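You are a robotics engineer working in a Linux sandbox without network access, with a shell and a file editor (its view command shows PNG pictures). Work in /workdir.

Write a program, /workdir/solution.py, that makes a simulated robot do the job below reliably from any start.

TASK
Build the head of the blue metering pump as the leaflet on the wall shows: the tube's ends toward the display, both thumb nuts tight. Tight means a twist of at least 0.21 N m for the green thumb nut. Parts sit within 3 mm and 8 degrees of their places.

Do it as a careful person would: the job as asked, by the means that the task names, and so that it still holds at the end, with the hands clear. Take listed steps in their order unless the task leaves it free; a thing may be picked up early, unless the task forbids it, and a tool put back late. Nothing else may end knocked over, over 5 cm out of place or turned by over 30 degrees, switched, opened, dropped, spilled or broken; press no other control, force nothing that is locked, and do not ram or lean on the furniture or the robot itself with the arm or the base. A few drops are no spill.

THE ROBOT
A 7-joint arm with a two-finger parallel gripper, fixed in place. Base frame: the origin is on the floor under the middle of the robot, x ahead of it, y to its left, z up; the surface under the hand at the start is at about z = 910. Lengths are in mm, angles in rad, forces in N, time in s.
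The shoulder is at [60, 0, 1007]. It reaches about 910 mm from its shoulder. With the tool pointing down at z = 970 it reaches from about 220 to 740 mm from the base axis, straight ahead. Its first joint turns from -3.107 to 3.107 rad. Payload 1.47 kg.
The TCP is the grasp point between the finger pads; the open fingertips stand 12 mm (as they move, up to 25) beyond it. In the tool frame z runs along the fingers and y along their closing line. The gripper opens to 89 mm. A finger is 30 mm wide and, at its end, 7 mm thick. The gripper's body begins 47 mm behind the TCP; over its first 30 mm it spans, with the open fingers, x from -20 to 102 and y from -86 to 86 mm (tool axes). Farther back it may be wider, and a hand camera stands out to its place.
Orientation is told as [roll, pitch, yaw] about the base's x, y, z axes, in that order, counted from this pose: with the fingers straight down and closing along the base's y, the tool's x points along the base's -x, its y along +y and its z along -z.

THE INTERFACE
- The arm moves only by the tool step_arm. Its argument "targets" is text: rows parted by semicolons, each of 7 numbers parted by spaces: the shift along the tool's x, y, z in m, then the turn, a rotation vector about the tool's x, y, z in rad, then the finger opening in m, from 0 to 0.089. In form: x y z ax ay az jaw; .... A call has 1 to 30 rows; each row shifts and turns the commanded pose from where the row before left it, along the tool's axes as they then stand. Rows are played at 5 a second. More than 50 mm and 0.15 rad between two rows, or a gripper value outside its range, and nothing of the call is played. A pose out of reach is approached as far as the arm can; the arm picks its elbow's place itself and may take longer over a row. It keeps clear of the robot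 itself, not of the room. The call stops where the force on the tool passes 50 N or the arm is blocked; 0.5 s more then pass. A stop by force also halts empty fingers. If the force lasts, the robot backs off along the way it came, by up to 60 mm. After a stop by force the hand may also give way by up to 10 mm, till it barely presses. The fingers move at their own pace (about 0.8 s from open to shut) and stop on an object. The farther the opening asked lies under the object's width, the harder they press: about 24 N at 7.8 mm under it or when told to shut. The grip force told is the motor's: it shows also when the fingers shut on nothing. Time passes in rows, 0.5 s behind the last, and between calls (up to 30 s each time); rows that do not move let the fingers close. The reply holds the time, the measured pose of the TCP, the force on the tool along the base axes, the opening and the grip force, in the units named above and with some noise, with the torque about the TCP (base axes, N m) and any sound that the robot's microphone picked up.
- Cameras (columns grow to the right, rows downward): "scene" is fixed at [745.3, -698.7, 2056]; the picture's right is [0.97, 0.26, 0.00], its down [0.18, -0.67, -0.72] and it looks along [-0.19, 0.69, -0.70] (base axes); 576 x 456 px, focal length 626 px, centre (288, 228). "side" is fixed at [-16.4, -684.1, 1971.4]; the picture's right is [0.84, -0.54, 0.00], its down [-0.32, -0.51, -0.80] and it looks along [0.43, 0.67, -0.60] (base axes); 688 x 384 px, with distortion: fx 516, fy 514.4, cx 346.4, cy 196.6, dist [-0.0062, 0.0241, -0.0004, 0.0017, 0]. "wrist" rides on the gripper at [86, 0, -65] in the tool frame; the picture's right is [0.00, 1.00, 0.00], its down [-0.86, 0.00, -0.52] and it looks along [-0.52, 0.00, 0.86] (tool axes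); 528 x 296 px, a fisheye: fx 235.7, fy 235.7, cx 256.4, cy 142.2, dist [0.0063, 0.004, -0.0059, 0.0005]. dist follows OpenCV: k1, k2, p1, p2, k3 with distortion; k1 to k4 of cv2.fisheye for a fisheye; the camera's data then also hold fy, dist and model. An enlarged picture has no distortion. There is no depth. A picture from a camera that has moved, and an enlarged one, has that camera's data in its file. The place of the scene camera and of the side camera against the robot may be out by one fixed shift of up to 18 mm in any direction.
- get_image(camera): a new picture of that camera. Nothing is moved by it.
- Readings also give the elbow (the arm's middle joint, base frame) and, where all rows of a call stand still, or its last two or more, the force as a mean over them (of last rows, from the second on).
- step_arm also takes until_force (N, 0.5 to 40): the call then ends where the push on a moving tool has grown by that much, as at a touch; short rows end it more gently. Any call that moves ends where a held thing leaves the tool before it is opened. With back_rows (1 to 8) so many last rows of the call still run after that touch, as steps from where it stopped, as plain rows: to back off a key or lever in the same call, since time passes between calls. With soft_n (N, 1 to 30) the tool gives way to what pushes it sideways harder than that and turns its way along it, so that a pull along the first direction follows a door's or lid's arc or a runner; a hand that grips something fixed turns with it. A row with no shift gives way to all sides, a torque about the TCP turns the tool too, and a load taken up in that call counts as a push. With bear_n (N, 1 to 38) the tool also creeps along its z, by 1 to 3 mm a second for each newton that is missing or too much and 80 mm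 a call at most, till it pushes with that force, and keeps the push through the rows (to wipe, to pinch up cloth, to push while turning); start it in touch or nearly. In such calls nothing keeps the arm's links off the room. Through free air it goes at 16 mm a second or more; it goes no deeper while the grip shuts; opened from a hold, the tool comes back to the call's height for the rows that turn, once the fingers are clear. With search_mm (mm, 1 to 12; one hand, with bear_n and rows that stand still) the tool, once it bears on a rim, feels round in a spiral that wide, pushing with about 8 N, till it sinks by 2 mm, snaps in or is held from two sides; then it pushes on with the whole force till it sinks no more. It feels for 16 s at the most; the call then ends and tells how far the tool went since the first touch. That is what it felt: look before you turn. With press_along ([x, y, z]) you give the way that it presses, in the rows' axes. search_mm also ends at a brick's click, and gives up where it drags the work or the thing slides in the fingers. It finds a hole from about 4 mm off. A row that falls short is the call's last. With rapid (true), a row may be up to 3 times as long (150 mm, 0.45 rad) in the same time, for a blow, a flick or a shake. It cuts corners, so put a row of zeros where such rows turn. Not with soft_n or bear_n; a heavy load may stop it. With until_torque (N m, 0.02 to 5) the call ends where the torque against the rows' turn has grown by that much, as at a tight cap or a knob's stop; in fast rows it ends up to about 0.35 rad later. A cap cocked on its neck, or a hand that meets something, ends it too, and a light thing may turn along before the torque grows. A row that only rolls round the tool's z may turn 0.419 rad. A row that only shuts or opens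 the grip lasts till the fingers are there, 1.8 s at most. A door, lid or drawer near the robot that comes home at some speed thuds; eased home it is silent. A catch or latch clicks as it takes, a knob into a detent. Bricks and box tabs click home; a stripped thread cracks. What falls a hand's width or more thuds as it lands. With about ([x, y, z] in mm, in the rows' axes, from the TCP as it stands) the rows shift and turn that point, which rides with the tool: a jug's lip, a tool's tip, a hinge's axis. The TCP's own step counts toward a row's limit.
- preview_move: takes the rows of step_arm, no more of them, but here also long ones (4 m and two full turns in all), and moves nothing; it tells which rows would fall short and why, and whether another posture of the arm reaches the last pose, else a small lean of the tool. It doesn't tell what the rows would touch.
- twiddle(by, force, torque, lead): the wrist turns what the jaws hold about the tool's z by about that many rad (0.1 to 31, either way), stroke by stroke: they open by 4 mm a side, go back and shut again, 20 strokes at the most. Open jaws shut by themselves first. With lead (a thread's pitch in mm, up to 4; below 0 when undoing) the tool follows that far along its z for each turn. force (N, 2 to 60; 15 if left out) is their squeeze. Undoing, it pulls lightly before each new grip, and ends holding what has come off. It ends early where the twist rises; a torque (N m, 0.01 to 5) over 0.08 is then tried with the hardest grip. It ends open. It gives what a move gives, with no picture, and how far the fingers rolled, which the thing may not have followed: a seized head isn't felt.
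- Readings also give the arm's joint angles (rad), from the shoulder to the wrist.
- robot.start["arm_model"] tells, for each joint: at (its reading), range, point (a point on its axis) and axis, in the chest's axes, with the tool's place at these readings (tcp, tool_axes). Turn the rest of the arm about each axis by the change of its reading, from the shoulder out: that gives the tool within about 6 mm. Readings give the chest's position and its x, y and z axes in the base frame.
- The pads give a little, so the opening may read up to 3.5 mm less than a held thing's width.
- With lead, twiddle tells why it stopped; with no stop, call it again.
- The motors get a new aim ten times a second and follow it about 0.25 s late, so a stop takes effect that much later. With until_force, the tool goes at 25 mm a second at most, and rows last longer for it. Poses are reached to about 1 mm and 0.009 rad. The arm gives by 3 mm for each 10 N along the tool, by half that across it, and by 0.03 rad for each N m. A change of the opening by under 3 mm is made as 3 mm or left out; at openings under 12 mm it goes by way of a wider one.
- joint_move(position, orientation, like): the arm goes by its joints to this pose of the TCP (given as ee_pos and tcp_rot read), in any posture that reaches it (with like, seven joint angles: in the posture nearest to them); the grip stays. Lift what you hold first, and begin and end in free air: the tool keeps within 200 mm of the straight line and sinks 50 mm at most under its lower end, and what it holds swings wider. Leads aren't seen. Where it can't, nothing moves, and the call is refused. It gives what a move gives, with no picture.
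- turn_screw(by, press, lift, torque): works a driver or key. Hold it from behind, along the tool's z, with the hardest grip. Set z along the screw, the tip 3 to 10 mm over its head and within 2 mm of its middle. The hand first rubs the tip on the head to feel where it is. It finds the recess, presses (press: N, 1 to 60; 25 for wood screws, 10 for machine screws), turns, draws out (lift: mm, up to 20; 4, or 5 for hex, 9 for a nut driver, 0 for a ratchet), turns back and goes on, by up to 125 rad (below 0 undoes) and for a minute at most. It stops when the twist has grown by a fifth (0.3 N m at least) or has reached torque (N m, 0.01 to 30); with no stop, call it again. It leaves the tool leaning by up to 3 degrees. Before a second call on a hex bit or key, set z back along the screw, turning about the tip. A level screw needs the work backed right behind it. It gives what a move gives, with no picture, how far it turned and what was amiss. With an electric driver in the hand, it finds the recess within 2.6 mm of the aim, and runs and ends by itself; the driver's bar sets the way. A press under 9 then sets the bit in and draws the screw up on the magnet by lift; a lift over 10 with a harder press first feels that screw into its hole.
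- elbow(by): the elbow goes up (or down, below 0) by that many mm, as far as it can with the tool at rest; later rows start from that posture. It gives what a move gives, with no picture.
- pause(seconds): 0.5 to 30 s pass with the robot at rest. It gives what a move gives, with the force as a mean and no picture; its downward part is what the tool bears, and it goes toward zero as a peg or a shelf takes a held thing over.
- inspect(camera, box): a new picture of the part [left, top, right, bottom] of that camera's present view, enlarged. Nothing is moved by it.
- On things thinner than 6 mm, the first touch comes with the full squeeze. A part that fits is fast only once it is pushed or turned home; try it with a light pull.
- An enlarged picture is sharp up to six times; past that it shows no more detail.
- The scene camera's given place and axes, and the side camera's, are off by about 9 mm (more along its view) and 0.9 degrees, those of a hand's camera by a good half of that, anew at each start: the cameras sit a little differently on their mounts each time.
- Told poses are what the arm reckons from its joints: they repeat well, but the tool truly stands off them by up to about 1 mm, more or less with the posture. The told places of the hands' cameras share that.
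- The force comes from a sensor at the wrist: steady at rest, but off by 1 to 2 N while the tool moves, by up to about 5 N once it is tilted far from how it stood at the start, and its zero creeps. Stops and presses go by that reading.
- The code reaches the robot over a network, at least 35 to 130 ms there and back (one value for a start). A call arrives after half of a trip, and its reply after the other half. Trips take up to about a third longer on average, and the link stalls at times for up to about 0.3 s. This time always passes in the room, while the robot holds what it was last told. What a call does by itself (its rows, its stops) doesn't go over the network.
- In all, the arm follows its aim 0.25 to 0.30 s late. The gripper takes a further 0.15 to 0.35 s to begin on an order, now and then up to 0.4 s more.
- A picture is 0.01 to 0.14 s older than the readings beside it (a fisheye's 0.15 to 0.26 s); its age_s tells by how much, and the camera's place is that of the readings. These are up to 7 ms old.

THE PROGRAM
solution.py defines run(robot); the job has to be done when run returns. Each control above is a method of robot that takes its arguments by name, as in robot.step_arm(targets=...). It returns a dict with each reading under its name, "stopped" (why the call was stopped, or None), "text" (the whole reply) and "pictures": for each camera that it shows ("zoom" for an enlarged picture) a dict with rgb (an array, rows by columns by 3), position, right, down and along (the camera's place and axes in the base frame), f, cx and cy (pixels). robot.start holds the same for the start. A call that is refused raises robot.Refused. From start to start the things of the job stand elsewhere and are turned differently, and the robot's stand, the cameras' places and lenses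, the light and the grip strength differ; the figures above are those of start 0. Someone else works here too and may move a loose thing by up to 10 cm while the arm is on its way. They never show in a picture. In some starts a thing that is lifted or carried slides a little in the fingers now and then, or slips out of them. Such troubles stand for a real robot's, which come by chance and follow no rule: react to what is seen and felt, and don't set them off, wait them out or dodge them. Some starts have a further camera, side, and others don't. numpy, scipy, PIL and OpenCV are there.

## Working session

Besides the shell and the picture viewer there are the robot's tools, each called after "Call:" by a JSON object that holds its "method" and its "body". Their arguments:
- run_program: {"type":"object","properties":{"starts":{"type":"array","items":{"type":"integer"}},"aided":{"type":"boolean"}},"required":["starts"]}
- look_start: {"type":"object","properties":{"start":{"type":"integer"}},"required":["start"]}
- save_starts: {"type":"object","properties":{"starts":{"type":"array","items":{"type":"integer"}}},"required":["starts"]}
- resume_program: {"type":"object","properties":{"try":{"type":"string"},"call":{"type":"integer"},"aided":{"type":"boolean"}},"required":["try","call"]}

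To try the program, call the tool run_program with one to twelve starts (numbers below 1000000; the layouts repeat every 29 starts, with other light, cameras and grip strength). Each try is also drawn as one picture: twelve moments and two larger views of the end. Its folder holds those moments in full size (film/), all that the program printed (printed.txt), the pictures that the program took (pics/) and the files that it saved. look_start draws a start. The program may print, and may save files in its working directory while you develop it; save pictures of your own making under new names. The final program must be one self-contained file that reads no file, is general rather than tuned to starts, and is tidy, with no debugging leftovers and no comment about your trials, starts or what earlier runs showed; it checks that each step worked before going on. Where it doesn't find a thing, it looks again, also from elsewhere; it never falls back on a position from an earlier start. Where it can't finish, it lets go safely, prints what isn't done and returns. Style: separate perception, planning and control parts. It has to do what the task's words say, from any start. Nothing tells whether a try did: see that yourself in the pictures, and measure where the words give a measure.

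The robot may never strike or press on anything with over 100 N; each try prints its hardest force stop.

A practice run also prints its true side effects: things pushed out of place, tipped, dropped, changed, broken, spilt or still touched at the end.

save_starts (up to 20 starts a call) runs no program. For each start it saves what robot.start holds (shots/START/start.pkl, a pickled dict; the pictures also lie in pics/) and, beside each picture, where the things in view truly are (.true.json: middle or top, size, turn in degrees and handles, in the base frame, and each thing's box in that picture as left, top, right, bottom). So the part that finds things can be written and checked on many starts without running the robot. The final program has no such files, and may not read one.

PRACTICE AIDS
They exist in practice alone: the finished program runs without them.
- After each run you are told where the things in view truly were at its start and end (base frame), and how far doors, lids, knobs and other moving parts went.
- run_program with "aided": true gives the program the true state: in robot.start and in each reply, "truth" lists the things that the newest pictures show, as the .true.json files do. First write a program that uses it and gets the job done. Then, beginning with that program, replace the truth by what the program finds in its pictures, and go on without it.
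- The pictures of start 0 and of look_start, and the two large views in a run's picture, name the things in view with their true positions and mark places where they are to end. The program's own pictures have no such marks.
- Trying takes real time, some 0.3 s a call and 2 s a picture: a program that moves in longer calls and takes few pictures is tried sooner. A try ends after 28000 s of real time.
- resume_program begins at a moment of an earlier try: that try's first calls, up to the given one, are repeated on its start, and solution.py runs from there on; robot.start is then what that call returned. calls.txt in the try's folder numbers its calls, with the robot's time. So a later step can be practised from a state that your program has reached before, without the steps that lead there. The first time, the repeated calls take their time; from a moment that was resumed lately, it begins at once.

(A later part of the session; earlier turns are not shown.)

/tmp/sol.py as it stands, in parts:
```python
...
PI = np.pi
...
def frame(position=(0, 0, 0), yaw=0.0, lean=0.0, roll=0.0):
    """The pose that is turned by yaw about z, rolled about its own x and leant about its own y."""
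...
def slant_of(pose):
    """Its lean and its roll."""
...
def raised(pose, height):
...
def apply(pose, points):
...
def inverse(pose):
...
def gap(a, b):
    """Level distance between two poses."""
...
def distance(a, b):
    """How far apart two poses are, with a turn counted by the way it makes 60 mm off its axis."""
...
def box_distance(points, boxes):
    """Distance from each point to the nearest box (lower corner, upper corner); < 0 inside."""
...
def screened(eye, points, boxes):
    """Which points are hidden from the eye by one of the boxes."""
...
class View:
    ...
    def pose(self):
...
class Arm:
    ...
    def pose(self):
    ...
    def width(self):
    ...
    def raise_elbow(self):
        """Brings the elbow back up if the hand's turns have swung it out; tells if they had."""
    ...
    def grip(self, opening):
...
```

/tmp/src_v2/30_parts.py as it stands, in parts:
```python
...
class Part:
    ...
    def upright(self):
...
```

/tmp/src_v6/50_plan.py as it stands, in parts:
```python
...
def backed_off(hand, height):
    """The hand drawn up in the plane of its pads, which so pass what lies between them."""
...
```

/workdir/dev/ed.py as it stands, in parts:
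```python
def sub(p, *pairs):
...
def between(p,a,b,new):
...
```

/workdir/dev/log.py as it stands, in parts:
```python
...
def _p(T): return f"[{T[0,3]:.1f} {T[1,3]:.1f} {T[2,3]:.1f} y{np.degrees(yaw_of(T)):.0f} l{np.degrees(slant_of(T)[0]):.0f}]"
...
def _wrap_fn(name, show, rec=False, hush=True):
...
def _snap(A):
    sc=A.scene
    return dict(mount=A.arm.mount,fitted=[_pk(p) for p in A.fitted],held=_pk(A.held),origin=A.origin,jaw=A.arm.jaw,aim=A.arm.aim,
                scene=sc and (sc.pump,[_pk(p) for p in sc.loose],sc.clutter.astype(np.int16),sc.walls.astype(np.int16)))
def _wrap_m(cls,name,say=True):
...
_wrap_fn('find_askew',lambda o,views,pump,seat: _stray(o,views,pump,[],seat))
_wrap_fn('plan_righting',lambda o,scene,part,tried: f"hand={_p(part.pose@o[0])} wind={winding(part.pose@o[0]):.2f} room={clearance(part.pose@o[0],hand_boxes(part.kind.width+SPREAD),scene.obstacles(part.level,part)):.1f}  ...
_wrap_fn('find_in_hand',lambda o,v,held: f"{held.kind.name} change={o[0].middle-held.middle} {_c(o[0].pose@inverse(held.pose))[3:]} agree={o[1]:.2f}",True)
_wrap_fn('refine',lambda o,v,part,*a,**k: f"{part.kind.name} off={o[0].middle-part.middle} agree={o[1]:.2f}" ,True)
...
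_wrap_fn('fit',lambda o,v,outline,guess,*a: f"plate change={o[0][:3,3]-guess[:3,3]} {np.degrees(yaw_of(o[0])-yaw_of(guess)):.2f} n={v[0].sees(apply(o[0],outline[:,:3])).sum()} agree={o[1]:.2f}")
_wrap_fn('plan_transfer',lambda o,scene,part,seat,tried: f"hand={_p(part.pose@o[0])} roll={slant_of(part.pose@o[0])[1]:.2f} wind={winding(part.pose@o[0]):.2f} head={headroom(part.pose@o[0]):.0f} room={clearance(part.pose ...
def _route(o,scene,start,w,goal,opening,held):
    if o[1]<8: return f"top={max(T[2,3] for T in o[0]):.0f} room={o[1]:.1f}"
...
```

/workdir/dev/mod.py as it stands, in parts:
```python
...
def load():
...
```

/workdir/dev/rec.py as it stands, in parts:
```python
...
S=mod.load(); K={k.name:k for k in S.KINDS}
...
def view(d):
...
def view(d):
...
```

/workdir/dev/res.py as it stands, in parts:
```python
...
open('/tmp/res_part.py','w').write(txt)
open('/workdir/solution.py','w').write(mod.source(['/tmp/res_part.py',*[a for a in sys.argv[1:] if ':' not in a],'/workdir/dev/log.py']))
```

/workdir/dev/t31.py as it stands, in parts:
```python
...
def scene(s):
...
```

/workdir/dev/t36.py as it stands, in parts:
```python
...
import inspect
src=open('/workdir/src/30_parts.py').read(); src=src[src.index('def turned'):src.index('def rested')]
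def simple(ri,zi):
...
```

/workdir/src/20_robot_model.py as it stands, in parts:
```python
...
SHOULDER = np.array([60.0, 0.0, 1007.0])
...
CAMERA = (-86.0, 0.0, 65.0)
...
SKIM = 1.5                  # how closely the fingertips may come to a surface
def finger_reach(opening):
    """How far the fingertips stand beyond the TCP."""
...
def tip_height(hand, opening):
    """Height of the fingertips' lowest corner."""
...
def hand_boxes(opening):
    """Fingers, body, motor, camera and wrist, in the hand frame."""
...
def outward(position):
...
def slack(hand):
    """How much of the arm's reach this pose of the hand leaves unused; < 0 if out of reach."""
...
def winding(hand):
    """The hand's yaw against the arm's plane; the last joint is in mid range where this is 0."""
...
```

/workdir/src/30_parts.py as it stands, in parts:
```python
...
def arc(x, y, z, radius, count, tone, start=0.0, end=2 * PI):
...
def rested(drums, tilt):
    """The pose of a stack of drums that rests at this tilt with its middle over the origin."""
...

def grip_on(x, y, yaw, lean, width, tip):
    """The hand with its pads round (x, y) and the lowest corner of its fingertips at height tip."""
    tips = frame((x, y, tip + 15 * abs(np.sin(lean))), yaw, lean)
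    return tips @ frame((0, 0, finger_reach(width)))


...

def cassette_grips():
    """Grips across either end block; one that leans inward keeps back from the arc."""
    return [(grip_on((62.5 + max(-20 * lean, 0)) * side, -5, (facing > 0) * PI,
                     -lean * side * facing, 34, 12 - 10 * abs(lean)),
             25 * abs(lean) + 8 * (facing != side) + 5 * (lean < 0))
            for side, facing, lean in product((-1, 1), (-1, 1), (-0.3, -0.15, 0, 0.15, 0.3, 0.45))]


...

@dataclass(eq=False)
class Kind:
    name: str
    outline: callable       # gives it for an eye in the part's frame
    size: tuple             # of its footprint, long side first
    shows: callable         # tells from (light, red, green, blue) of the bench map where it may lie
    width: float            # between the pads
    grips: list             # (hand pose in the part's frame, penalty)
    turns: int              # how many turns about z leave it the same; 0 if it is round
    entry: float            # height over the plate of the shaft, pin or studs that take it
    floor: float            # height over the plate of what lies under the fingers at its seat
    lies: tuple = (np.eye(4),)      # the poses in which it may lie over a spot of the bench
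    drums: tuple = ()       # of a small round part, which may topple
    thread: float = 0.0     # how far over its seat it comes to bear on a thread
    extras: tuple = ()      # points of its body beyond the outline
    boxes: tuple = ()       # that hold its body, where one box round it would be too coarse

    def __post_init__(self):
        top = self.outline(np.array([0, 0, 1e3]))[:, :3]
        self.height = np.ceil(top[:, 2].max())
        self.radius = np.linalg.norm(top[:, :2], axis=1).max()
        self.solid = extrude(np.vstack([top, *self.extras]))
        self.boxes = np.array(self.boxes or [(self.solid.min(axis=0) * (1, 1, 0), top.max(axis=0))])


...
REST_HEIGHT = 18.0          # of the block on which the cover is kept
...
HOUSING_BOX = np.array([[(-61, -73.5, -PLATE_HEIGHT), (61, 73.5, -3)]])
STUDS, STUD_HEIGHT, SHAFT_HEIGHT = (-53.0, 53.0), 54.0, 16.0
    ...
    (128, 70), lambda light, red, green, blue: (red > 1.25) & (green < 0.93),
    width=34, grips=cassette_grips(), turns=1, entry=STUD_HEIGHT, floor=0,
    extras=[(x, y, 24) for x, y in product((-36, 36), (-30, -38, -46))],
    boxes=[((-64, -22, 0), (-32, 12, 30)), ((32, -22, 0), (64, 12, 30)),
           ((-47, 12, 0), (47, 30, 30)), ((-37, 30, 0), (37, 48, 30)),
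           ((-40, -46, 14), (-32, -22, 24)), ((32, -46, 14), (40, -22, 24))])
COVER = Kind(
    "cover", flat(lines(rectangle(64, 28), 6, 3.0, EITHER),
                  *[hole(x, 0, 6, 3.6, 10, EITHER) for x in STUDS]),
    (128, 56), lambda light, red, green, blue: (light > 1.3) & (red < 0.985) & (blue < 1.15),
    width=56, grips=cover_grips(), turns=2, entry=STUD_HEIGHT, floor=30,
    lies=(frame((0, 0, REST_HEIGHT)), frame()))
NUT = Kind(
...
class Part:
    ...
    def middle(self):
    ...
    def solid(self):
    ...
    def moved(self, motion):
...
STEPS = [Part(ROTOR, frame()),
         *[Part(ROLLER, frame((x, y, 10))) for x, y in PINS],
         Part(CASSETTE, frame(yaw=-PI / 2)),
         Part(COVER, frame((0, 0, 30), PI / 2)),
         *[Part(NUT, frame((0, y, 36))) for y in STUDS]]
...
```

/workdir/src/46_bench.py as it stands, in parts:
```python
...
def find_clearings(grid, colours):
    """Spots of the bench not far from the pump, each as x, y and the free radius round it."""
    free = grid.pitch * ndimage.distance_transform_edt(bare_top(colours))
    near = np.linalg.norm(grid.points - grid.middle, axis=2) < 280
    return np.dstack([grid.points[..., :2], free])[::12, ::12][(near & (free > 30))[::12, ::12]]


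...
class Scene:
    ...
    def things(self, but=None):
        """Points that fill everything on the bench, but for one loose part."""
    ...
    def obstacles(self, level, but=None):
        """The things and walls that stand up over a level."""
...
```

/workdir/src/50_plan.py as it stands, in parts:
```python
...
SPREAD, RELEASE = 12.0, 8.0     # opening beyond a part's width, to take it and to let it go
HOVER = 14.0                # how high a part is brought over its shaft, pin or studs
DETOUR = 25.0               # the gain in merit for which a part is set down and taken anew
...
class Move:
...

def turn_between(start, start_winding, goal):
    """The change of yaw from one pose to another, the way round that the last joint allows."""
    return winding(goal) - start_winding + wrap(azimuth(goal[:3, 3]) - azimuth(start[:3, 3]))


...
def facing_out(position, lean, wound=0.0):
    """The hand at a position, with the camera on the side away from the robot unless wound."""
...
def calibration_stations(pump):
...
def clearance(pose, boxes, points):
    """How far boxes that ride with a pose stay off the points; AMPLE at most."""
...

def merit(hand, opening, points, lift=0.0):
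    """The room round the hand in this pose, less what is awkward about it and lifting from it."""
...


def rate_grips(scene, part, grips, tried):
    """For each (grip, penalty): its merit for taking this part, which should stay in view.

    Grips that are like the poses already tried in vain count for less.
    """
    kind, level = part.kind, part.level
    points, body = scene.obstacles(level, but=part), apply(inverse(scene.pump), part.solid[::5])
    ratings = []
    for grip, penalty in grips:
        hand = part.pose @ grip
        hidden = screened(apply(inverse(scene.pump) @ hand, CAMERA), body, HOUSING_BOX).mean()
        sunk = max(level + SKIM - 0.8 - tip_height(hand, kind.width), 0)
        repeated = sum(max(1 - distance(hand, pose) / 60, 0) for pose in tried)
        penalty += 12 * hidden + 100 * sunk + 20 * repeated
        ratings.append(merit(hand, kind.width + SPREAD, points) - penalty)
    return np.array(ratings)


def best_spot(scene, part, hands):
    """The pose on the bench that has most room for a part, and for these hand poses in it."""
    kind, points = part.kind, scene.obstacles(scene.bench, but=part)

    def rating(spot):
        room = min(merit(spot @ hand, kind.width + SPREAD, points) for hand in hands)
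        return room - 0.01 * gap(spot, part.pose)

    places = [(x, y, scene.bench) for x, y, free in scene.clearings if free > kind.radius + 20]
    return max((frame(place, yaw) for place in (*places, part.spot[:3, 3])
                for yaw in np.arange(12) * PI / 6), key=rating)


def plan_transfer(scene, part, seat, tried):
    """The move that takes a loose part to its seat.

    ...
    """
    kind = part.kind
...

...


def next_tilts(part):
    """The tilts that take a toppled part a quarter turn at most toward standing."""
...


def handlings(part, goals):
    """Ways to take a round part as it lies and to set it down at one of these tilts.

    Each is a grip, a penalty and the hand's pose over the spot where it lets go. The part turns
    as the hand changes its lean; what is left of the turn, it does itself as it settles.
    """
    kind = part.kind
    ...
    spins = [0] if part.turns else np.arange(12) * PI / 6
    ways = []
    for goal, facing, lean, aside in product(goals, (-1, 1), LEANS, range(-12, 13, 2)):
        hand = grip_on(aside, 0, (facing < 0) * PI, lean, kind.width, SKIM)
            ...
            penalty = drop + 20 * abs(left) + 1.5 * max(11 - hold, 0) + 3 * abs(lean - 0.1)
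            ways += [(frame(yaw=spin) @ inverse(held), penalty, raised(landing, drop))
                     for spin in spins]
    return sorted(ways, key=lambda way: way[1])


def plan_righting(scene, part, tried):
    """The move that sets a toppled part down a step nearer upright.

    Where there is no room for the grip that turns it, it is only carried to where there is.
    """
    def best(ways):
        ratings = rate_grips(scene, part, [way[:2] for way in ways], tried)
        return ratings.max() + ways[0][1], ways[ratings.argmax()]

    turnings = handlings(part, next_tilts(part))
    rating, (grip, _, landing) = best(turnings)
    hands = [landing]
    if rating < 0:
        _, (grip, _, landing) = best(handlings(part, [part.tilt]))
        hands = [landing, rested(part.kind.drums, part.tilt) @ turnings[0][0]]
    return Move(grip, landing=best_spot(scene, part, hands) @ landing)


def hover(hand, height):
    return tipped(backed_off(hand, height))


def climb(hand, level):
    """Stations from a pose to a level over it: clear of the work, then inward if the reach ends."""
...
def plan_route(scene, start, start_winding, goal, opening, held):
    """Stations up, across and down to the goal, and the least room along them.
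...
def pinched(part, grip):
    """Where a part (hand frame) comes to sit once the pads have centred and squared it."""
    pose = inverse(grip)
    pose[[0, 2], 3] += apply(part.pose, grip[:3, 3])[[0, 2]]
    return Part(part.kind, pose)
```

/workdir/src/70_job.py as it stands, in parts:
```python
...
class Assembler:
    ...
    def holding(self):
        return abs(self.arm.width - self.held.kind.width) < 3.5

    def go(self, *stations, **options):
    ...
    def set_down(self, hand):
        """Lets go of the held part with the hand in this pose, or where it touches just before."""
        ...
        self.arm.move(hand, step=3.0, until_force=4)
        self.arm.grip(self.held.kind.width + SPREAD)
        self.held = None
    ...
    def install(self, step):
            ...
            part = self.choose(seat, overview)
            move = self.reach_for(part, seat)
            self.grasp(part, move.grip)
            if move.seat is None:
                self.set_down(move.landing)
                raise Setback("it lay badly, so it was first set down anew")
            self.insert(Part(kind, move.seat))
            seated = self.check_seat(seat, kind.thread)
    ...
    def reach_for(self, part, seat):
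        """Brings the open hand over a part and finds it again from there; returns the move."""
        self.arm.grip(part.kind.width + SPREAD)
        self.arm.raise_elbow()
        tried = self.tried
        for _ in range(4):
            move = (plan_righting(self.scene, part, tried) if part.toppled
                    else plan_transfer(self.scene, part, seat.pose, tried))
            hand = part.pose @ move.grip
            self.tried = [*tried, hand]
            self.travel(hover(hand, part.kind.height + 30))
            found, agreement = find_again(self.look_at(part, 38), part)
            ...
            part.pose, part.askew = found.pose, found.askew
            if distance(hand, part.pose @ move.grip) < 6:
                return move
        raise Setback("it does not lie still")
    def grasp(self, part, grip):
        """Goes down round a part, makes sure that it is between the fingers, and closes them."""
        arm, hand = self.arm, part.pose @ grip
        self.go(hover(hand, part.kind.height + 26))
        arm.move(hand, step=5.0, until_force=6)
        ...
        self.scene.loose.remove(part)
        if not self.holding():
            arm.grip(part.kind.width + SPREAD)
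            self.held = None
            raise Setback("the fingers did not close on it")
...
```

```bash
cd /workdir/dev; cat > /tmp/p2.py <<'E'
from ed import *
between('50_plan.py','def best_spot(','def plan_transfer(','''def best_spot(scene, part, hands):
    """The pose on the bench that has most room for a part, and for these hand poses round it."""
    kind, points = part.kind, scene.obstacles(scene.bench, but=part)

    def rating(spot, free):
        room = min(merit(spot @ hand, kind.width + SPREAD, points) for hand in hands)
        return room - max(kind.radius + 30 - free, 0) - 0.01 * gap(spot, part.pose)

    places = [(frame((x, y, scene.bench)), free) for x, y, free in scene.clearings]
    spots = [(place @ frame(yaw=yaw), free) for place, free in (*places, (part.spot, np.inf))
             for yaw in np.arange(12) * PI / 6]
    return max(spots, key=lambda spot: rating(*spot))[0]


''')
sub('46_bench.py',('[::12, ::12][(near & (free > 30))[::12, ::12]]','[::15, ::15][(near & (free > 40))[::15, ::15]]'))
E
PYTHONPATH=. python3 /tmp/p2.py
python3 - <<'E'
import re
s=open('/workdir/dev/log.py').read()
i=s.index("_wrap_fn('plan_transfer'"); j=s.index("def _route")
s=s[:i]+'''_wrap_fn('plan_transfer',lambda o,scene,part,seat,tried: f"hand={_p(part.pose@o.grip)} roll={slant_of(part.pose@o.grip)[1]:.2f} wind={winding(part.pose@o.grip):.2f} slack={slack(part.pose@o.grip):.0f} room={clearance(part.pose@o.grip,hand_boxes(part.kind.width+SPREAD),np.vstack([scene.things(but=part),scene.walls])):.1f} "+(f"seat={_p(scene.pump@o.seat@o.grip)}" if o.seat is not None else f"LANDING={_p(o.landing)}"))
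'''+s[j:]
i=s.index("_wrap_fn('plan_righting'"); j=s.index("_wrap_fn('find_in_hand'")
s=s[:i]+s[i:j].replace('o[0]','o.grip').replace('o[1]','o.landing')+s[j:]
s=s.replace("sc.walls.astype(np.int16)))","sc.walls.astype(np.int16)),clearings=sc and sc.clearings)")
open('/workdir/dev/log.py','w').write(s)
E
cat > mc.py <<'E'
"""python3 mc.py kinds layout:stand ...  offline planning of whole jobs"""
from rec import *
from scipy.spatial import cKDTree
L=pickle.load(open('/tmp/layouts.pkl','rb'))
def build(k,pump):
    p0,loose,cl,w=L[k]; M=pump@S.inverse(p0); w=w.astype(float); w=w[S.apply(S.inverse(p0),w)[:,0]>-240]
    parts=[S.Part(K[n],M@T,pump[2,3]-68) for _,n,T in loose]
    return S.Scene(pump,[],parts,[],S.apply(M,cl.astype(float)),S.apply(M,w))
def clearings(sc):
    g=np.array([(x,y,0) for x in range(-240,281,30) for y in range(-270,271,30) if np.hypot(x,y)<280]); q=S.apply(sc.pump,g)[:,:2]
    d=np.minimum(cKDTree(np.vstack([sc.things(),sc.walls])[:,:2]).query(q)[0],g[:,0]+265)
    sc.clearings=np.column_stack([q,d])[d>40]
def job(sc,only=None,verbose=False):
    aim=S.calibration_stations(sc.pump[:3,3])[-1]; out=[]
    for step in S.STEPS:
      kind=step.kind; seat=step.moved(sc.fitted[0].pose) if kind is S.ROLLER else step
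      for rep in range(3):
        part=min([p for p in sc.loose if p.kind is kind],key=lambda p:S.gap(p.pose,sc.pump))
        if only and kind.name[:3] not in only:
            sc.loose.remove(part); sc.fitted.append(seat); aim=S.facing_out(sc.pump[:3,3]+(0,0,105)-20*S.outward(sc.pump[:3,3]),0); break
        clearings(sc)
        m=S.plan_transfer(sc,part,seat.pose,[]); grip,goal=m.grip,m.seat; hand=part.pose@grip
        room=S.clearance(hand,S.hand_boxes(kind.width+12),sc.obstacles(part.level,part))
        hover=S.hover(hand,kind.height+30)
        _,r1=S.plan_route(sc,aim,S.winding(aim),hover,kind.width+12,None)
        sc.loose.remove(part); held=S.Part(kind,S.inverse(grip)); l,ro=S.slant_of(hand)
        head=f"{kind.name[:3]} r{np.linalg.norm(part.middle[:2]-S.SHOULDER[:2]):.0f} x{grip[0,3]:.0f} l{l:.2f} ro{ro:.2f} w{S.winding(hand):.1f} room{room:.0f} sl{S.slack(hand):.0f} to{r1:.0f}"
        if goal is None:
            route,r2=S.plan_route(sc,hand,S.winding(hand),S.hover(m.landing,25),kind.width,held)
            new=S.Part(kind,m.landing@S.inverse(grip),sc.bench)
            out.append(f"STAGE {head} carry{r2:.0f} ->r{np.linalg.norm(new.middle[:2]-S.SHOULDER[:2]):.0f} free{S.clearance(new.pose,kind.boxes,sc.obstacles(sc.bench)):.0f}")
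            sc.loose.append(new); aim=S.calibration_stations(sc.pump[:3,3])[-1]; continue
        seated=sc.pump@goal@grip
        top=S.raised(seated,kind.entry-goal[2,3]+14)
        route,r2=S.plan_route(sc,hand,S.winding(hand),top,kind.width,held)
        r3=S.clearance(seated,S.hand_boxes(kind.width+8),sc.obstacles(sc.pump[2,3]+kind.floor))
        aim=S.climb(seated,seated[2,3]-goal[2,3]+72)[-1]; sc.fitted.append(S.Part(kind,goal))
        bad=room<1 or r1<1 or r2<1 or r3<0 or S.slack(hand)<-1 or S.slack(top)<-2
        if bad or verbose or abs(ro)>0.01 or rep: out.append(f"{'BAD ' if bad else ''}{head} carry{r2:.0f} seat{r3:.0f} top{S.slack(top):.0f}")
        break
    return out
if __name__=='__main__':
    only=sys.argv[1].split(',') if sys.argv[1]!='all' else None
    for a in sys.argv[2:]:
        k,s=map(int,a.split(':')); t=time.time()
        stand=L[s][0] if s<29 else S.frame((665*.7071-270*.7071,665*.7071+270*.7071,978),np.pi/4)
        print(a,' | '.join(job(build(k,stand),only,k==s and only)),f'{time.time()-t:.0f}s',flush=True)
E
(python3 mc.py all 28:28 24:24 18:18 2:2 15:15 27:27 > /tmp/a.txt &  python3 mc.py cas,cov 28:28 24:24 18:18 2:2 0:28 1:28 3:28 5:28 8:28 12:28 28:99 24:99 > /tmp/b.txt; wait); cat /tmp/a.txt /tmp/b.txt
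```

```text
28:28 STAGE cas r684 x-62 l0.00 ro-0.00 w1.5 room11 sl8 to15 carry15 ->r533 free15 | cas r533 x73 l-0.45 ro0.00 w-1.2 room15 sl87 to15 carry14 seat13 top26 | STAGE cov r821 x5 l0.23 ro0.42 w1.1 room15 sl0 to15 carry15 ->r661 free15 | STAGE cov r661 x0 l0.00 ro0.00 w0.7 room15 sl32 to15 carry15 ->r661 free15 | STAGE cov r661 x0 l-0.00 ro0.00 w-0.4 room15 sl32 to15 carry15 ->r661 free15 42s
24:24 cov r792 x10 l0.45 ro0.20 w0.7 room15 sl24 to15 carry14 seat15 top94 17s
18:18 cov r762 x10 l0.45 ro0.20 w1.0 room15 sl36 to15 carry14 seat15 top79 15s
2:2  18s
15:15 cov r740 x-33 l0.15 ro0.20 w1.2 room3 sl6 to15 carry15 seat15 top96 15s
27:27 cov r743 x0 l-0.00 ro0.20 w1.3 room14 sl3 to15 carry14 seat15 top119 17s
28:28 STAGE cas r684 x-62 l0.00 ro-0.00 w1.5 room11 sl8 to15 carry15 ->r533 free15 | cas r533 x73 l-0.45 ro0.00 w-1.2 room15 sl87 to15 carry14 seat13 top26 | STAGE cov r821 x5 l0.23 ro0.42 w1.1 room15 sl0 to15 carry15 ->r661 free15 | STAGE cov r661 x0 l0.00 ro0.00 w0.7 room15 sl32 to15 carry15 ->r661 free15 | STAGE cov r661 x0 l-0.00 ro0.00 w-0.4 room15 sl32 to15 carry15 ->r661 free15 34s
24:24 cas r678 x66 l0.15 ro-0.00 w-0.3 room15 sl108 to15 carry14 seat13 top26 | cov r792 x10 l0.45 ro0.20 w0.7 room15 sl24 to15 carry14 seat15 top94 5s
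18:18 cas r640 x-62 l0.15 ro0.00 w-1.3 room6 sl40 to14 carry14 seat13 top1 | cov r762 x10 l0.45 ro0.20 w1.0 room15 sl36 to15 carry14 seat15 top79 5s
2:2 cas r672 x62 l0.00 ro-0.00 w2.1 room15 sl48 to15 carry14 seat13 top65 | cov r763 x10 l0.45 ro0.00 w0.5 room15 sl37 to15 carry14 seat15 top105 7s
0:28 STAGE cas r744 x-66 l-0.15 ro-0.00 w-2.4 room12 sl20 to15 carry15 ->r473 free15 | cas r473 x73 l-0.45 ro0.00 w1.7 room15 sl220 to15 carry14 seat13 top26 | BAD cov r799 x-22 l0.45 ro0.26 w1.2 room-11 sl3 to15 carry14 seat15 top89 17s
1:28 cov r834 x24 l0.60 ro0.20 w0.7 room15 sl14 to15 carry14 seat15 top83 5s
3:28 STAGE cas r698 x-62 l0.00 ro0.00 w1.9 room5 sl20 to15 carry14 ->r482 free15 | cas r482 x73 l-0.45 ro0.00 w1.5 room15 sl179 to15 carry14 seat13 top26 | cov r805 x-10 l0.45 ro0.26 w1.0 room15 sl10 to15 carry14 seat15 top87 13s
5:28 STAGE cas r707 x-62 l0.00 ro-0.00 w-0.0 room15 sl44 to15 carry15 ->r534 free15 | cas r534 x66 l-0.15 ro-0.00 w2.3 room13 sl214 to15 carry14 seat13 top6 | cov r816 x-22 l0.45 ro0.26 w1.0 room6 sl4 to15 carry14 seat15 top89 15s
8:28 STAGE cas r746 x-70 l-0.30 ro0.00 w2.6 room5 sl72 to10 carry14 ->r474 free15 | cas r474 x73 l-0.45 ro0.00 w1.6 room15 sl207 to15 carry14 seat13 top26 | cov r823 x-22 l0.45 ro0.20 w0.8 room13 sl-0 to15 carry14 seat15 top75 14s
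12:28 STAGE cas r755 x-70 l0.30 ro-0.00 w0.8 room15 sl39 to15 carry15 ->r477 free15 | cas r477 x73 l-0.45 ro0.00 w-0.3 room15 sl34 to15 carry14 seat13 top26 | STAGE cov r823 x4 l0.19 ro0.45 w1.2 room15 sl0 to15 carry15 ->r686 free15 | STAGE cov r686 x24 l0.00 ro0.00 w0.7 room15 sl26 to15 carry15 ->r686 free15 | STAGE cov r686 x24 l-0.00 ro0.00 w-0.4 room15 sl30 to15 carry15 ->r686 free15 40s
28:99 STAGE cas r747 x60 l-0.10 ro-0.26 w-1.9 room15 sl0 to15 carry15 ->r747 free15 | cas r747 x73 l0.45 ro0.00 w-0.9 room15 sl60 to15 carry14 seat13 top16 | STAGE cov r871 x60 l0.64 ro0.29 w0.9 room-19 sl0 to15 carry14 ->r641 free15 | STAGE cov r641 x0 l-0.00 ro-0.00 w2.1 room15 sl51 to15 carry15 ->r641 free15 | STAGE cov r641 x0 l-0.00 ro0.00 w1.6 room15 sl51 to15 carry15 ->r641 free15 36s
24:99 cov r832 x22 l0.45 ro0.26 w0.8 room6 sl1 to15 carry14 seat15 top68 6s
```

```bash
cd /workdir/dev; cat > /tmp/p3.py <<'E'
from ed import *
between('30_parts.py','def cassette_grips():','@dataclass(eq=False)\nclass Kind','''def rolled(grip, roll, pivot, width, tip):
    """The grip rolled about the part's x through the pivot, with the fingertips at height tip."""
    hand = frame(pivot, roll=roll) @ inverse(frame(pivot)) @ grip
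    return backed_off(hand, tip - tip_height(hand, width))


def cassette_grips():
    """Grips across either end block; one that leans inward keeps back from the arc."""
    return [(grip_on((62.5 + max(-20 * lean, 0)) * side, -5, (facing > 0) * PI,
                     -lean * side * facing, 34, 12 - 10 * abs(lean)),
             25 * abs(lean) + 8 * (facing != side) + 5 * (lean < 0))
            for side, facing, lean in product((-1, 1), (-1, 1), (-0.3, -0.15, 0, 0.15, 0.3, 0.45))]


def cover_grips():
    """Grips across its width. It is so thin that the hand may also roll, to reach farther."""
    grips = []
    for x, yaw, lean in product(range(-48, 49, 12), (0, PI), np.linspace(-0.3, 0.75, 8)):
        deep, skimming = (grip_on(x, 0, yaw, lean, 56, tip) for tip in (-3 - 15 * abs(lean), SKIM))
        penalty = 25 * abs(lean) + 0.25 * abs(x)
        grips += [(deep, penalty), (skimming, penalty + 9 + 30 * abs(lean))]
        grips += [(rolled(deep, roll, (0, 0, 3), 56, SKIM - REST_HEIGHT), penalty + 300 * roll ** 2)
                  for roll in (-0.26, -0.2, 0.2, 0.26)]
    return grips


''')
sub('30_parts.py',('''    boxes: tuple = ()       # that''','''    rough: tuple = ()       # further grips, which reach farther but only do for shifting it
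    boxes: tuple = ()       # that'''),
('''    extras=[(x, y, 24) for x, y in product((-36, 36), (-30, -38, -46))],
''','''    extras=[(x, y, 24) for x, y in product((-36, 36), (-30, -38, -46))],
    rough=[(rolled(grip, roll, (0, -5, 20), 34, 3), penalty + 60 * abs(roll))
           for (grip, penalty), roll in product(cassette_grips(), (-0.3, -0.15, 0.15, 0.3))],
'''))
between('50_plan.py','def plan_transfer(','def next_tilts(','''def plan_fitting(scene, part, seat, tried):
    """The best move straight to the seat, its rating, and the grip that suits the seat best."""
    kind = part.kind
    points = scene.obstacles(scene.pump[2, 3] + kind.floor, but=part)
    count = kind.turns or 12
    seats = [seat @ frame(yaw=2 * PI * k / count) for k in range(count)]
    takings, lift = rate_grips(scene, part, kind.grips, tried), kind.entry + HOVER - seat[2, 3]
    moves, ratings, fittings = [], [], []
    for index, place in product(np.argsort(-takings)[:400 // count], seats):
        grip, penalty = kind.grips[index]
        start, goal = part.pose @ grip, scene.pump @ place @ grip
        fitting = merit(goal, kind.width + RELEASE, points, lift)
        turn = turn_between(start, winding(start), goal)
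        moves.append(Move(grip, seat=place))
        ratings.append(takings[index] + fitting - 2 * abs(turn))
        fittings.append(fitting - penalty)
    return moves[np.argmax(ratings)], max(ratings), moves[np.argmax(fittings)].grip


def plan_transfer(scene, part, seat, tried):
    """The move to the seat or, if no grip suits both places, to a spot where one does."""
    move, rating, wanted = plan_fitting(scene, part, seat, tried)
    if rating > -DETOUR:
        return move
    grips = [*part.kind.grips, *part.kind.rough]
    takings = rate_grips(scene, part, grips, tried)
    grip, _ = grips[takings.argmax()]
    spot = best_spot(scene, part, [grip, wanted])
    others = replace(scene, loose=[other for other in scene.loose if other is not part])
    _, later, _ = plan_fitting(others, Part(part.kind, spot, spot[2, 3]), seat, [])
    return Move(grip, landing=spot @ grip) if min(takings.max(), later) > rating + DETOUR else move


''')
sub('50_plan.py',('lift=0.0','lift=20.0'))
E
PYTHONPATH=. python3 /tmp/p3.py
(python3 mc.py cas,cov 28:28 24:24 18:18 2:2 15:15 27:27 17:17 23:23 0:0 13:13 5:5 22:22 > /tmp/a.txt &  python3 mc.py cas,cov 0:28 1:28 3:28 5:28 8:28 12:28 28:99 24:99 > /tmp/b.txt; wait); cat /tmp/a.txt /tmp/b.txt
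```

```text
28:28 STAGE cas r684 x63 l-0.00 ro-0.15 w-1.8 room15 sl29 to15 carry14 ->r684 free15 | cas r684 x73 l0.45 ro-0.00 w-0.8 room15 sl135 to15 carry14 seat13 top26 | BAD cov r821 x39 l0.75 ro0.26 w1.1 room-18 sl5 to15 carry14 seat15 top101 21s
24:24 cas r678 x66 l0.15 ro-0.00 w-0.3 room15 sl108 to15 carry14 seat13 top26 | cov r792 x10 l0.45 ro0.20 w0.7 room15 sl24 to15 carry14 seat15 top94 5s
18:18 cas r640 x-62 l0.15 ro0.00 w-1.3 room6 sl40 to14 carry14 seat13 top1 | cov r762 x10 l0.45 ro0.20 w1.0 room15 sl36 to15 carry14 seat15 top79 5s
2:2 cas r672 x62 l0.00 ro-0.00 w2.1 room15 sl48 to15 carry14 seat13 top65 | cov r763 x10 l0.45 ro0.00 w0.5 room15 sl37 to15 carry14 seat15 top105 6s
15:15 cas r553 x62 l-0.00 ro0.00 w-1.0 room13 sl104 to15 carry14 seat13 top46 | cov r740 x-33 l0.15 ro0.20 w1.2 room3 sl6 to15 carry15 seat15 top96 5s
27:27 cas r613 x62 l-0.00 ro-0.00 w-0.7 room14 sl119 to15 carry14 seat13 top78 | cov r743 x3 l0.15 ro0.20 w1.3 room13 sl12 to15 carry14 seat15 top134 5s
17:17 cas r591 x-62 l0.00 ro-0.00 w-0.1 room15 sl152 to15 carry14 seat13 top17 | cov r757 x22 l0.45 ro0.00 w0.5 room15 sl49 to15 carry14 seat15 top107 5s
23:23 cas r389 x62 l-0.00 ro-0.00 w0.6 room15 sl231 to15 carry14 seat13 top79 | cov r744 x3 l0.15 ro0.20 w1.5 room15 sl7 to15 carry14 seat15 top134 4s
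0:0 cas r632 x-62 l0.00 ro0.00 w-2.6 room15 sl104 to15 carry14 seat13 top85 | cov r650 x24 l0.00 ro0.00 w1.0 room13 sl27 to15 carry14 seat15 top107 6s
13:13 cas r519 x62 l-0.00 ro0.00 w-1.0 room15 sl135 to15 carry14 seat13 top163 | cov r659 x0 l-0.00 ro-0.00 w-2.1 room15 sl30 to15 carry14 seat15 top151 6s
5:5 cas r620 x-62 l0.00 ro-0.00 w-0.3 room15 sl125 to15 carry14 seat13 top62 | cov r707 x-7 l0.30 ro0.00 w0.8 room15 sl42 to15 carry14 seat15 top138 6s
22:22 cas r480 x-62 l-0.00 ro0.00 w-1.2 room15 sl177 to15 carry14 seat13 top89 | cov r666 x-3 l-0.15 ro-0.00 w-2.5 room15 sl57 to15 carry14 seat15 top103 5s
0:28 STAGE cas r744 x-66 l-0.15 ro-0.15 w-2.4 room15 sl49 to15 carry15 ->r473 free15 | cas r473 x73 l-0.45 ro-0.00 w1.7 room15 sl220 to15 carry14 seat13 top26 | BAD cov r799 x-27 l0.75 ro0.20 w1.2 room-14 sl3 to15 carry14 seat15 top89 26s
1:28 cov r834 x24 l0.60 ro0.20 w0.7 room15 sl14 to15 carry14 seat15 top83 5s
3:28 STAGE cas r698 x-63 l0.00 ro0.15 w1.9 room11 sl60 to15 carry15 ->r482 free15 | cas r482 x73 l-0.45 ro-0.00 w1.5 room15 sl179 to15 carry14 seat13 top26 | cov r805 x-10 l0.45 ro0.26 w1.0 room15 sl10 to15 carry14 seat15 top87 13s
5:28 STAGE cas r707 x-62 l0.00 ro-0.00 w-0.0 room15 sl44 to15 carry15 ->r534 free15 | cas r534 x66 l-0.15 ro-0.00 w2.3 room13 sl214 to15 carry14 seat13 top6 | cov r816 x-22 l0.45 ro0.26 w1.0 room6 sl4 to15 carry14 seat15 top89 25s
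8:28 STAGE cas r746 x-66 l-0.15 ro0.15 w2.6 room12 sl59 to15 carry15 ->r474 free15 | cas r474 x73 l-0.45 ro0.00 w1.6 room15 sl207 to15 carry14 seat13 top26 | cov r823 x-22 l0.45 ro0.26 w0.8 room15 sl9 to15 carry14 seat15 top89 14s
12:28 STAGE cas r755 x-70 l0.30 ro-0.00 w0.8 room15 sl39 to15 carry15 ->r482 free15 | cas r482 x73 l-0.45 ro0.00 w-0.9 room15 sl85 to15 carry14 seat13 top26 | BAD cov r823 x24 l0.60 ro0.26 w1.2 room3 sl-20 to15 carry14 seat15 top95 23s
28:99 STAGE cas r747 x61 l-0.30 ro-0.30 w-1.9 room15 sl21 to15 carry15 ->r549 free15 | cas r549 x73 l-0.45 ro0.00 w-1.4 room15 sl113 to15 carry14 seat13 top16 | BAD cov r871 x63 l0.75 ro0.26 w1.1 room-18 sl-18 to15 carry15 seat15 top95 20s
24:99 cov r832 x0 l0.60 ro0.26 w0.7 room10 sl6 to15 carry14 seat8 top74 14s
```

```bash
cd /workdir/dev; cat > t41.py <<'E'
from mc import *
k,s=map(int,sys.argv[1].split(':'))
sc=build(k,L[s][0]); sc.fitted=[S.STEPS[0],*S.STEPS[1:6]]; sc.loose=[p for p in sc.loose if p.kind in (S.COVER,S.NUT)]
part=[p for p in sc.loose if p.kind is S.COVER][0]
print('cover in pump',P(S.inverse(sc.pump)@part.pose), part.level)
pts=sc.obstacles(part.level,part); bx=S.hand_boxes(68)
rows=[]
for g,pen in S.COVER.grips:
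    h=part.pose@g
    if S.slack(h)>-7 and abs(S.winding(h))<2.9:
        loc=S.apply(S.inverse(h),pts); d=S.box_distance(loc,bx); i=d.argmin()
        rows.append((d[i],f"x{g[0,3]:.0f} {S.slant_of(h)} w{S.winding(h):.1f} sl{S.slack(h):.0f} room{d[i]:.0f} tip{S.tip_height(h,56):.0f} at pump {S.apply(S.inverse(sc.pump),pts[i]).round()} hand {loc[i].round()}"))
for r in sorted(rows,reverse=True)[:25]: print(r[1])
E
python3 t41.py 28:28
```

```text
cover in pump [109.7 159.4 -49.7 y-90 l0] 908.8075263285924
x3 [0.75 0.26] w1.1 sl-5 room-8 tip911 at pump [60. 75.  0.] hand [ 30. -36.  86.]
x24 [0.6  0.26] w1.1 sl-4 room-13 tip911 at pump [60. 75.  0.] hand [ 25. -36.  69.]
x46 [0.45 0.26] w1.2 sl-6 room-13 tip911 at pump [60. 75.  0.] hand [ 16. -36.  55.]
x63 [0.75 0.2 ] w1.2 sl-1 room-15 tip911 at pump [62. 56.  0.] hand [  1. -37.  58.]
x60 [0.6 0.2] w1.2 sl-7 room-15 tip911 at pump [62. 56.  0.] hand [ 12. -37.  58.]
x39 [0.75 0.2 ] w1.1 sl-6 room-15 tip911 at pump [62. 60. -0.] hand [ 16. -37.  72.]
x51 [0.75 0.2 ] w1.2 sl-3 room-15 tip911 at pump [62. 60. -0.] hand [  7. -37.  63.]
x58 [0.45 0.26] w1.2 sl-2 room-15 tip911 at pump [62. 56.  0.] hand [ 23. -34.  58.]
x27 [0.75 0.26] w1.1 sl1 room-16 tip911 at pump [60. 75.  0.] hand [ 13. -36.  70.]
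x15 [0.75 0.26] w1.1 sl-2 room-16 tip911 at pump [60. 75.  0.] hand [ 22. -36.  78.]
x36 [0.6  0.26] w1.1 sl-1 room-16 tip911 at pump [60. 75.  0.] hand [ 16. -36.  62.]
x63 [0.75 0.26] w1.2 sl10 room-18 tip911 at pump [63. 52. -0.] hand [  4. -34.  61.]
x60 [0.6  0.26] w1.2 sl5 room-18 tip911 at pump [63. 52. -0.] hand [ 15. -34.  61.]
x48 [0.6  0.26] w1.2 sl2 room-18 tip911 at pump [62. 60. -0.] hand [ 18. -34.  63.]
x39 [0.75 0.26] w1.1 sl5 room-18 tip911 at pump [62. 60. -0.] hand [ 15. -34.  72.]
x51 [0.75 0.26] w1.2 sl7 room-18 tip911 at pump [62. 60. -0.] hand [  7. -34.  64.]
```

```bash
cd /workdir/dev; cat > /tmp/p4.py <<'E'
from ed import *
between('30_parts.py','def grip_on(','@dataclass(eq=False)\nclass Kind','''@dataclass
class Grip:
    hand: np.ndarray            # in the part's frame
    penalty: float
    excess: float = 0.0         # by how much the part may be wider between the pads than usual
    seat: np.ndarray = None     # once planned: where the part goes, in the pump's frame,
    landing: np.ndarray = None  # or else the hand's pose for setting it down on the bench


def grip_on(x, y, yaw, lean, width, tip):
    """The hand with its pads round (x, y) and the lowest corner of its fingertips at height tip."""
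    tips = frame((x, y, tip + 15 * abs(np.sin(lean))), yaw, lean)
    return tips @ frame((0, 0, finger_reach(width)))


def rolled(hand, roll, pivot, width, tip):
    """The hand rolled about the part's x through the pivot, with the fingertips at height tip."""
    hand = frame(pivot, roll=roll) @ inverse(frame(pivot)) @ hand
    return backed_off(hand, tip - tip_height(hand, width))


def grips_round(width, tip, leans):
    """Grips across a round part from every side, with penalties for leaning and for going aside."""
    return [Grip(frame(yaw=yaw) @ grip_on(aside, 0, 0, lean, width, max(tip - 8 * lean, SKIM)),
                 25 * lean + 0.7 * abs(aside))
            for yaw, lean, aside in product(np.arange(24) * PI / 12, leans, (0, -8, 8))]


def cassette_grips():
    """Grips across either end block; one that leans inward keeps back from the arc."""
    return [Grip(grip_on((62.5 + max(-20 * lean, 0)) * side, -5, (facing > 0) * PI,
                         -lean * side * facing, 34, 12 - 10 * abs(lean)),
                 25 * abs(lean) + 8 * (facing != side) + 5 * (lean < 0))
            for side, facing, lean in product((-1, 1), (-1, 1), (-0.3, -0.15, 0, 0.15, 0.3, 0.45))]


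def rolled_cassette_grips():
    return [Grip(rolled(grip.hand, roll, (0, -5, 20), 34, 3), grip.penalty + 60 * abs(roll))
            for grip, roll in product(cassette_grips(), (-0.3, -0.15, 0.15, 0.3))]


def cover_grips():
    """Grips across its width. It is so thin that the hand may also roll, to reach farther."""
    grips = []
    for x, yaw, lean in product(range(-48, 49, 12), (0, PI), np.linspace(-0.3, 0.6, 7)):
        deep, skimming = (grip_on(x, 0, yaw, lean, 56, tip) for tip in (-3 - 15 * abs(lean), SKIM))
        penalty = 25 * abs(lean) + 0.25 * abs(x)
        grips += [Grip(deep, penalty), Grip(skimming, penalty + 9 + 30 * abs(lean))]
        grips += [Grip(rolled(deep, roll, (0, 0, 3), 56, SKIM - REST_HEIGHT), penalty + 10)
                  for roll in (-0.2, 0.2)]
    return grips


def skewed_cover_grips():
    """Grips slantwise across its middle, by the lower corners of the leaning pads."""
    grips = []
    for skew, yaw, lean in product((-0.55, -0.3, 0.3, 0.55), (0, PI), (0.45, 0.6, 0.75)):
        width = 56 / np.cos(skew) + 12 * abs(np.tan(skew))
        hand = frame(yaw=yaw + skew) @ grip_on(-15 * np.cos(lean), 0, 0, lean, width, -2)
        grips.append(Grip(hand, 25 * lean + 30 * abs(skew), width - 56))
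    return grips


''')
sub('30_parts.py',('''    grips: list             # (hand pose in the part's frame, penalty)
''','''    grips: list
'''),
('''    rough=[(rolled(grip, roll, (0, -5, 20), 34, 3), penalty + 60 * abs(roll))
           for (grip, penalty), roll in product(cassette_grips(), (-0.3, -0.15, 0.15, 0.3))],
''',''),
('''entry=STUD_HEIGHT, floor=0,
    extras=''','''entry=STUD_HEIGHT, floor=0,
    rough=rolled_cassette_grips(), extras='''),
('''    lies=(frame((0, 0, REST_HEIGHT)), frame()))''','''    rough=skewed_cover_grips(), lies=(frame((0, 0, REST_HEIGHT)), frame()))'''))
between('50_plan.py','''

@dataclass
class Move:''','''

def turn_between''','')
between('50_plan.py','def rate_grips(','def best_spot(','''def rate_grips(scene, part, grips, tried):
    """For each grip: its merit for taking this part, which should stay in view.

    Grips that are like the poses already tried in vain count for less.
    """
    kind, level = part.kind, part.level
    points, body = scene.obstacles(level, but=part), apply(inverse(scene.pump), part.solid[::5])
    ratings = []
    for grip in grips:
        hand = part.pose @ grip.hand
        hidden = screened(apply(inverse(scene.pump) @ hand, CAMERA), body, HOUSING_BOX).mean()
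        sunk = max(level + SKIM - 0.8 - tip_height(hand, kind.width), 0)
        repeated = sum(max(1 - distance(hand, pose) / 60, 0) for pose in tried)
        penalty = grip.penalty + 12 * hidden + 100 * sunk + 20 * repeated
        ratings.append(merit(hand, kind.width + grip.excess + SPREAD, points) - penalty)
    return np.array(ratings)


''')
between('50_plan.py','def plan_fitting(','def next_tilts(','''def plan_fitting(scene, part, seat, tried):
    """The best grip for going straight to the seat, its rating, and the best for the seat alone."""
    kind = part.kind
    points = scene.obstacles(scene.pump[2, 3] + kind.floor, but=part)
    count = kind.turns or 12
    seats = [seat @ frame(yaw=2 * PI * k / count) for k in range(count)]
    takings, lift = rate_grips(scene, part, kind.grips, tried), kind.entry + HOVER - seat[2, 3]
    grips, ratings, fittings = [], [], []
    for index, place in product(np.argsort(-takings)[:400 // count], seats):
        grip = replace(kind.grips[index], seat=place)
        start, goal = part.pose @ grip.hand, scene.pump @ place @ grip.hand
        fitting = merit(goal, kind.width + RELEASE, points, lift)
        turn = turn_between(start, winding(start), goal)
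        grips.append(grip)
        ratings.append(takings[index] + fitting - 2 * abs(turn))
        fittings.append(fitting - grip.penalty)
    return grips[np.argmax(ratings)], max(ratings), grips[np.argmax(fittings)]


def plan_transfer(scene, part, seat, tried):
    """The grip that takes a part to its seat; if none suits both places, to where one does."""
    kind = part.kind
    direct, rating, wanted = plan_fitting(scene, part, seat, tried)
    if rating > -DETOUR:
        return direct
    grips = [*kind.grips, *kind.rough]
    takings = rate_grips(scene, part, grips, tried)
    grip = grips[takings.argmax()]
    landing = raised(grip.hand, max(SKIM - tip_height(grip.hand, kind.width), 0))
    spot = best_spot(scene, part, [landing, wanted.hand])
    others = replace(scene, loose=[other for other in scene.loose if other is not part])
    _, later, _ = plan_fitting(others, Part(kind, spot, spot[2, 3]), seat, [])
    worth = min(takings.max(), later) > rating + DETOUR
    return replace(grip, landing=spot @ landing) if worth else direct


''')
sub('50_plan.py',('''    """Ways to take a round part as it lies and to set it down at one of these tilts.

    Each is a grip, a penalty and the hand's pose over the spot where it lets go. The part turns
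    as the hand changes its lean; what is left of the turn, it does itself as it settles.
''','''    """Grips that take a round part as it lies and land it at the origin at one of these tilts.

    It turns as the hand changes its lean; what is left of the turn, it does itself as it settles.
'''),
('''    ways = []
    for goal, facing''','''    grips = []
    for goal, facing'''),
('''            ways += [(frame(yaw=spin) @ inverse(held), penalty, raised(landing, drop))
                     for spin in spins]
    return sorted(ways, key=lambda way: way[1])
''','''            grips += [Grip(frame(yaw=spin) @ inverse(held), penalty, landing=raised(landing, drop))
                      for spin in spins]
    return sorted(grips, key=lambda grip: grip.penalty)
'''))
between('50_plan.py','def plan_righting(','def hover(','''def plan_righting(scene, part, tried):
    """The grip that sets a toppled part down a step nearer upright.

    Where there is no room for the grip that turns it, it is only carried to where there is.
    """
    def best(grips):
        ratings = rate_grips(scene, part, grips, tried)
        return ratings.max() + grips[0].penalty, grips[ratings.argmax()]

    turnings = handlings(part, next_tilts(part))
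    rating, grip = best(turnings)
    hands = [grip.landing]
    if rating < 0:
        _, grip = best(handlings(part, [part.tilt]))
        hands = [grip.landing, rested(part.kind.drums, part.tilt) @ turnings[0].hand]
    return replace(grip, landing=best_spot(scene, part, hands) @ grip.landing)


''')
sub('50_plan.py',('''    pose = inverse(grip)
    pose[[0, 2], 3] += apply(part.pose, grip[:3, 3])[[0, 2]]''','''    pose = inverse(grip.hand)
    pose[[0, 2], 3] += apply(part.pose, grip.hand[:3, 3])[[0, 2]]'''))
sub('70_job.py',('''            move = self.reach_for(part, seat)
            self.grasp(part, move.grip)
            if move.seat is None:
                self.set_down(move.landing)
''','''            grip = self.reach_for(part, seat)
            self.grasp(part, grip)
            if grip.seat is None:
                self.set_down(grip.landing)
'''),('Part(kind, move.seat)','Part(kind, grip.seat)'),
('returns the move.','returns the grip.'),
('''        self.arm.grip(part.kind.width + SPREAD)
        self.arm.raise_elbow()
''','''        self.arm.raise_elbow()
'''),
('''            move = (plan_righting''','''            grip = (plan_righting'''),
('''            hand = part.pose @ move.grip
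            self.tried = [*tried, hand]
''','''            hand = part.pose @ grip.hand
            self.tried = [*tried, hand]
            self.arm.grip(part.kind.width + grip.excess + SPREAD)
'''),
('''part.pose @ move.grip) < 6:
                return move''','''part.pose @ grip.hand) < 6:
                return grip'''),
('arm, hand = self.arm, part.pose @ grip\n','arm, hand = self.arm, part.pose @ grip.hand\n'),
('''        if not self.holding():
            arm.grip(part.kind.width + SPREAD)
''','''        if not self.holding() or arm.width > part.kind.width + grip.excess + 3.5:
            arm.grip(part.kind.width + grip.excess + SPREAD)
'''),
('return abs(self.arm.width - self.held.kind.width) < 3.5','return self.arm.width > self.held.kind.width - 3.5'),
('self.arm.grip(self.held.kind.width + SPREAD)','self.arm.grip(self.arm.width + SPREAD)'))
E
PYTHONPATH=. python3 /tmp/p4.py; sed -i 's/o\.grip/o.hand/g' log.py; sed -i 's/grip,goal=m.grip,m.seat/grip,goal=m.hand,m.seat/; s/S.hand_boxes(kind.width+12)/S.hand_boxes(kind.width+12+m.excess)/; s/hover,kind.width+12,None/hover,kind.width+12+m.excess,None/; s/new=S.Part(kind,m.landing@S.inverse(grip),sc.bench)/new=S.Part(kind,m.landing@S.inverse(grip),sc.bench); new.pose[2,3]=sc.bench/; s/ x{grip\[0,3\]:.0f} l/ x{grip[0,3]:.0f} ex{m.excess:.0f} l/' mc.py
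(python3 mc.py cas,cov 28:28 24:24 18:18 15:15 27:27 23:23 15:28 15:24 26:28 6:28 > /tmp/a.txt &  python3 mc.py cas,cov 0:28 3:28 5:28 8:28 12:28 28:99 24:99 > /tmp/b.txt; wait); cat /tmp/a.txt /tmp/b.txt | sed 's/carry1[45] //g; s/to15 //g; s/room15 //g'
```

```text
28:28 STAGE cas r684 x63 ex0 l-0.00 ro-0.15 w-1.8 sl29 ->r684 free15 | cas r684 x73 ex0 l0.45 ro-0.00 w-0.8 sl135 seat13 top26 | STAGE cov r821 x1 ex17 l0.75 ro0.00 w0.6 room-7 sl17 ->r656 free15 | cov r656 x7 ex0 l0.30 ro0.00 w1.7 sl27 seat15 top8 19s
24:24 cas r678 x66 ex0 l0.15 ro-0.00 w-0.3 sl108 seat13 top26 | cov r792 x10 ex0 l0.45 ro0.20 w0.7 sl24 seat15 top94 4s
18:18 cas r640 x-62 ex0 l0.15 ro0.00 w-1.3 room6 sl40 to14 seat13 top1 | cov r762 x10 ex0 l0.45 ro0.20 w1.0 sl36 seat15 top79 4s
15:15 cas r553 x62 ex0 l-0.00 ro0.00 w-1.0 room13 sl104 seat13 top46 | cov r740 x-33 ex0 l0.15 ro0.20 w1.2 room3 sl6 seat15 top96 4s
27:27 cas r613 x62 ex0 l-0.00 ro-0.00 w-0.7 room14 sl119 seat13 top78 | cov r743 x3 ex0 l0.15 ro0.20 w1.3 room13 sl12 seat15 top134 4s
23:23 cas r389 x62 ex0 l-0.00 ro-0.00 w0.6 sl231 seat13 top79 | cov r744 x3 ex0 l0.15 ro0.20 w1.5 sl7 seat15 top134 4s
15:28 STAGE cov r803 x1 ex17 l0.75 ro-0.00 w0.7 room-13 sl23 ->r656 free15 | cov r656 x7 ex0 l0.30 ro0.00 w1.7 sl27 seat15 top8 13s
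15:24 BAD cov r800 x58 ex0 l0.45 ro0.20 w1.2 room-12 sl8 carry13 seat15 top107 12s
26:28 STAGE cov r822 x3 ex6 l0.75 ro0.00 w0.7 room-2 sl2 ->r595 free15 | cov r595 x-7 ex0 l-0.30 ro0.00 w-0.9 sl42 seat15 top8 15s
6:28 STAGE cov r809 x-1 ex17 l0.75 ro0.00 w0.6 room-12 sl27 ->r656 free15 | cov r656 x-7 ex0 l0.30 ro-0.00 w1.7 sl27 seat15 top8 17s
0:28 STAGE cas r744 x-66 ex0 l-0.15 ro-0.15 w-2.4 sl49 ->r473 free15 | cas r473 x73 ex0 l-0.45 ro-0.00 w1.7 sl220 seat13 top26 | BAD cov r799 x-60 ex0 l0.60 ro0.20 w1.2 room-15 sl5 seat15 top84 22s
3:28 STAGE cas r698 x-63 ex0 l0.00 ro0.15 w1.9 room11 sl60 ->r482 free15 | cas r482 x73 ex0 l-0.45 ro-0.00 w1.5 sl179 seat13 top26 | cov r805 x-22 ex0 l0.45 ro0.20 w1.0 room7 sl5 seat15 top75 13s
5:28 STAGE cas r707 x-62 ex0 l0.00 ro-0.00 w-0.0 sl44 ->r534 free15 | cas r534 x66 ex0 l-0.15 ro-0.00 w2.3 room13 sl214 seat13 top6 | BAD cov r816 x-24 ex0 l0.60 ro0.20 w1.0 room-2 sl7 seat15 top83 22s
8:28 STAGE cas r746 x-66 ex0 l-0.15 ro0.15 w2.6 room12 sl59 ->r474 free15 | cas r474 x73 ex0 l-0.45 ro0.00 w1.6 sl207 seat13 top26 | cov r823 x-12 ex0 l0.60 ro0.20 w0.8 room8 sl13 seat12 top82 13s
12:28 STAGE cas r755 x-70 ex0 l0.30 ro-0.00 w0.8 sl39 ->r482 free15 | cas r482 x73 ex0 l-0.45 ro0.00 w-0.9 sl85 seat13 top26 | STAGE cov r823 x1 ex17 l0.75 ro-0.00 w0.7 room9 sl6 ->r656 free15 | cov r656 x7 ex0 l0.30 ro0.00 w1.7 sl27 seat15 top8 22s
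28:99 STAGE cas r747 x61 ex0 l-0.30 ro-0.30 w-1.9 sl21 ->r549 free15 | cas r549 x73 ex0 l-0.45 ro0.00 w-1.4 sl113 seat13 top16 | STAGE cov r871 x1 ex17 l0.75 ro0.00 w0.5 room-7 sl-24 ->r704 free15 | cov r704 x10 ex0 l0.45 ro-0.00 w-0.5 sl94 seat15 top2 18s
24:99 BAD cov r832 x12 ex0 l0.60 ro0.20 w0.8 room-1 sl5 seat12 top65 13s
```

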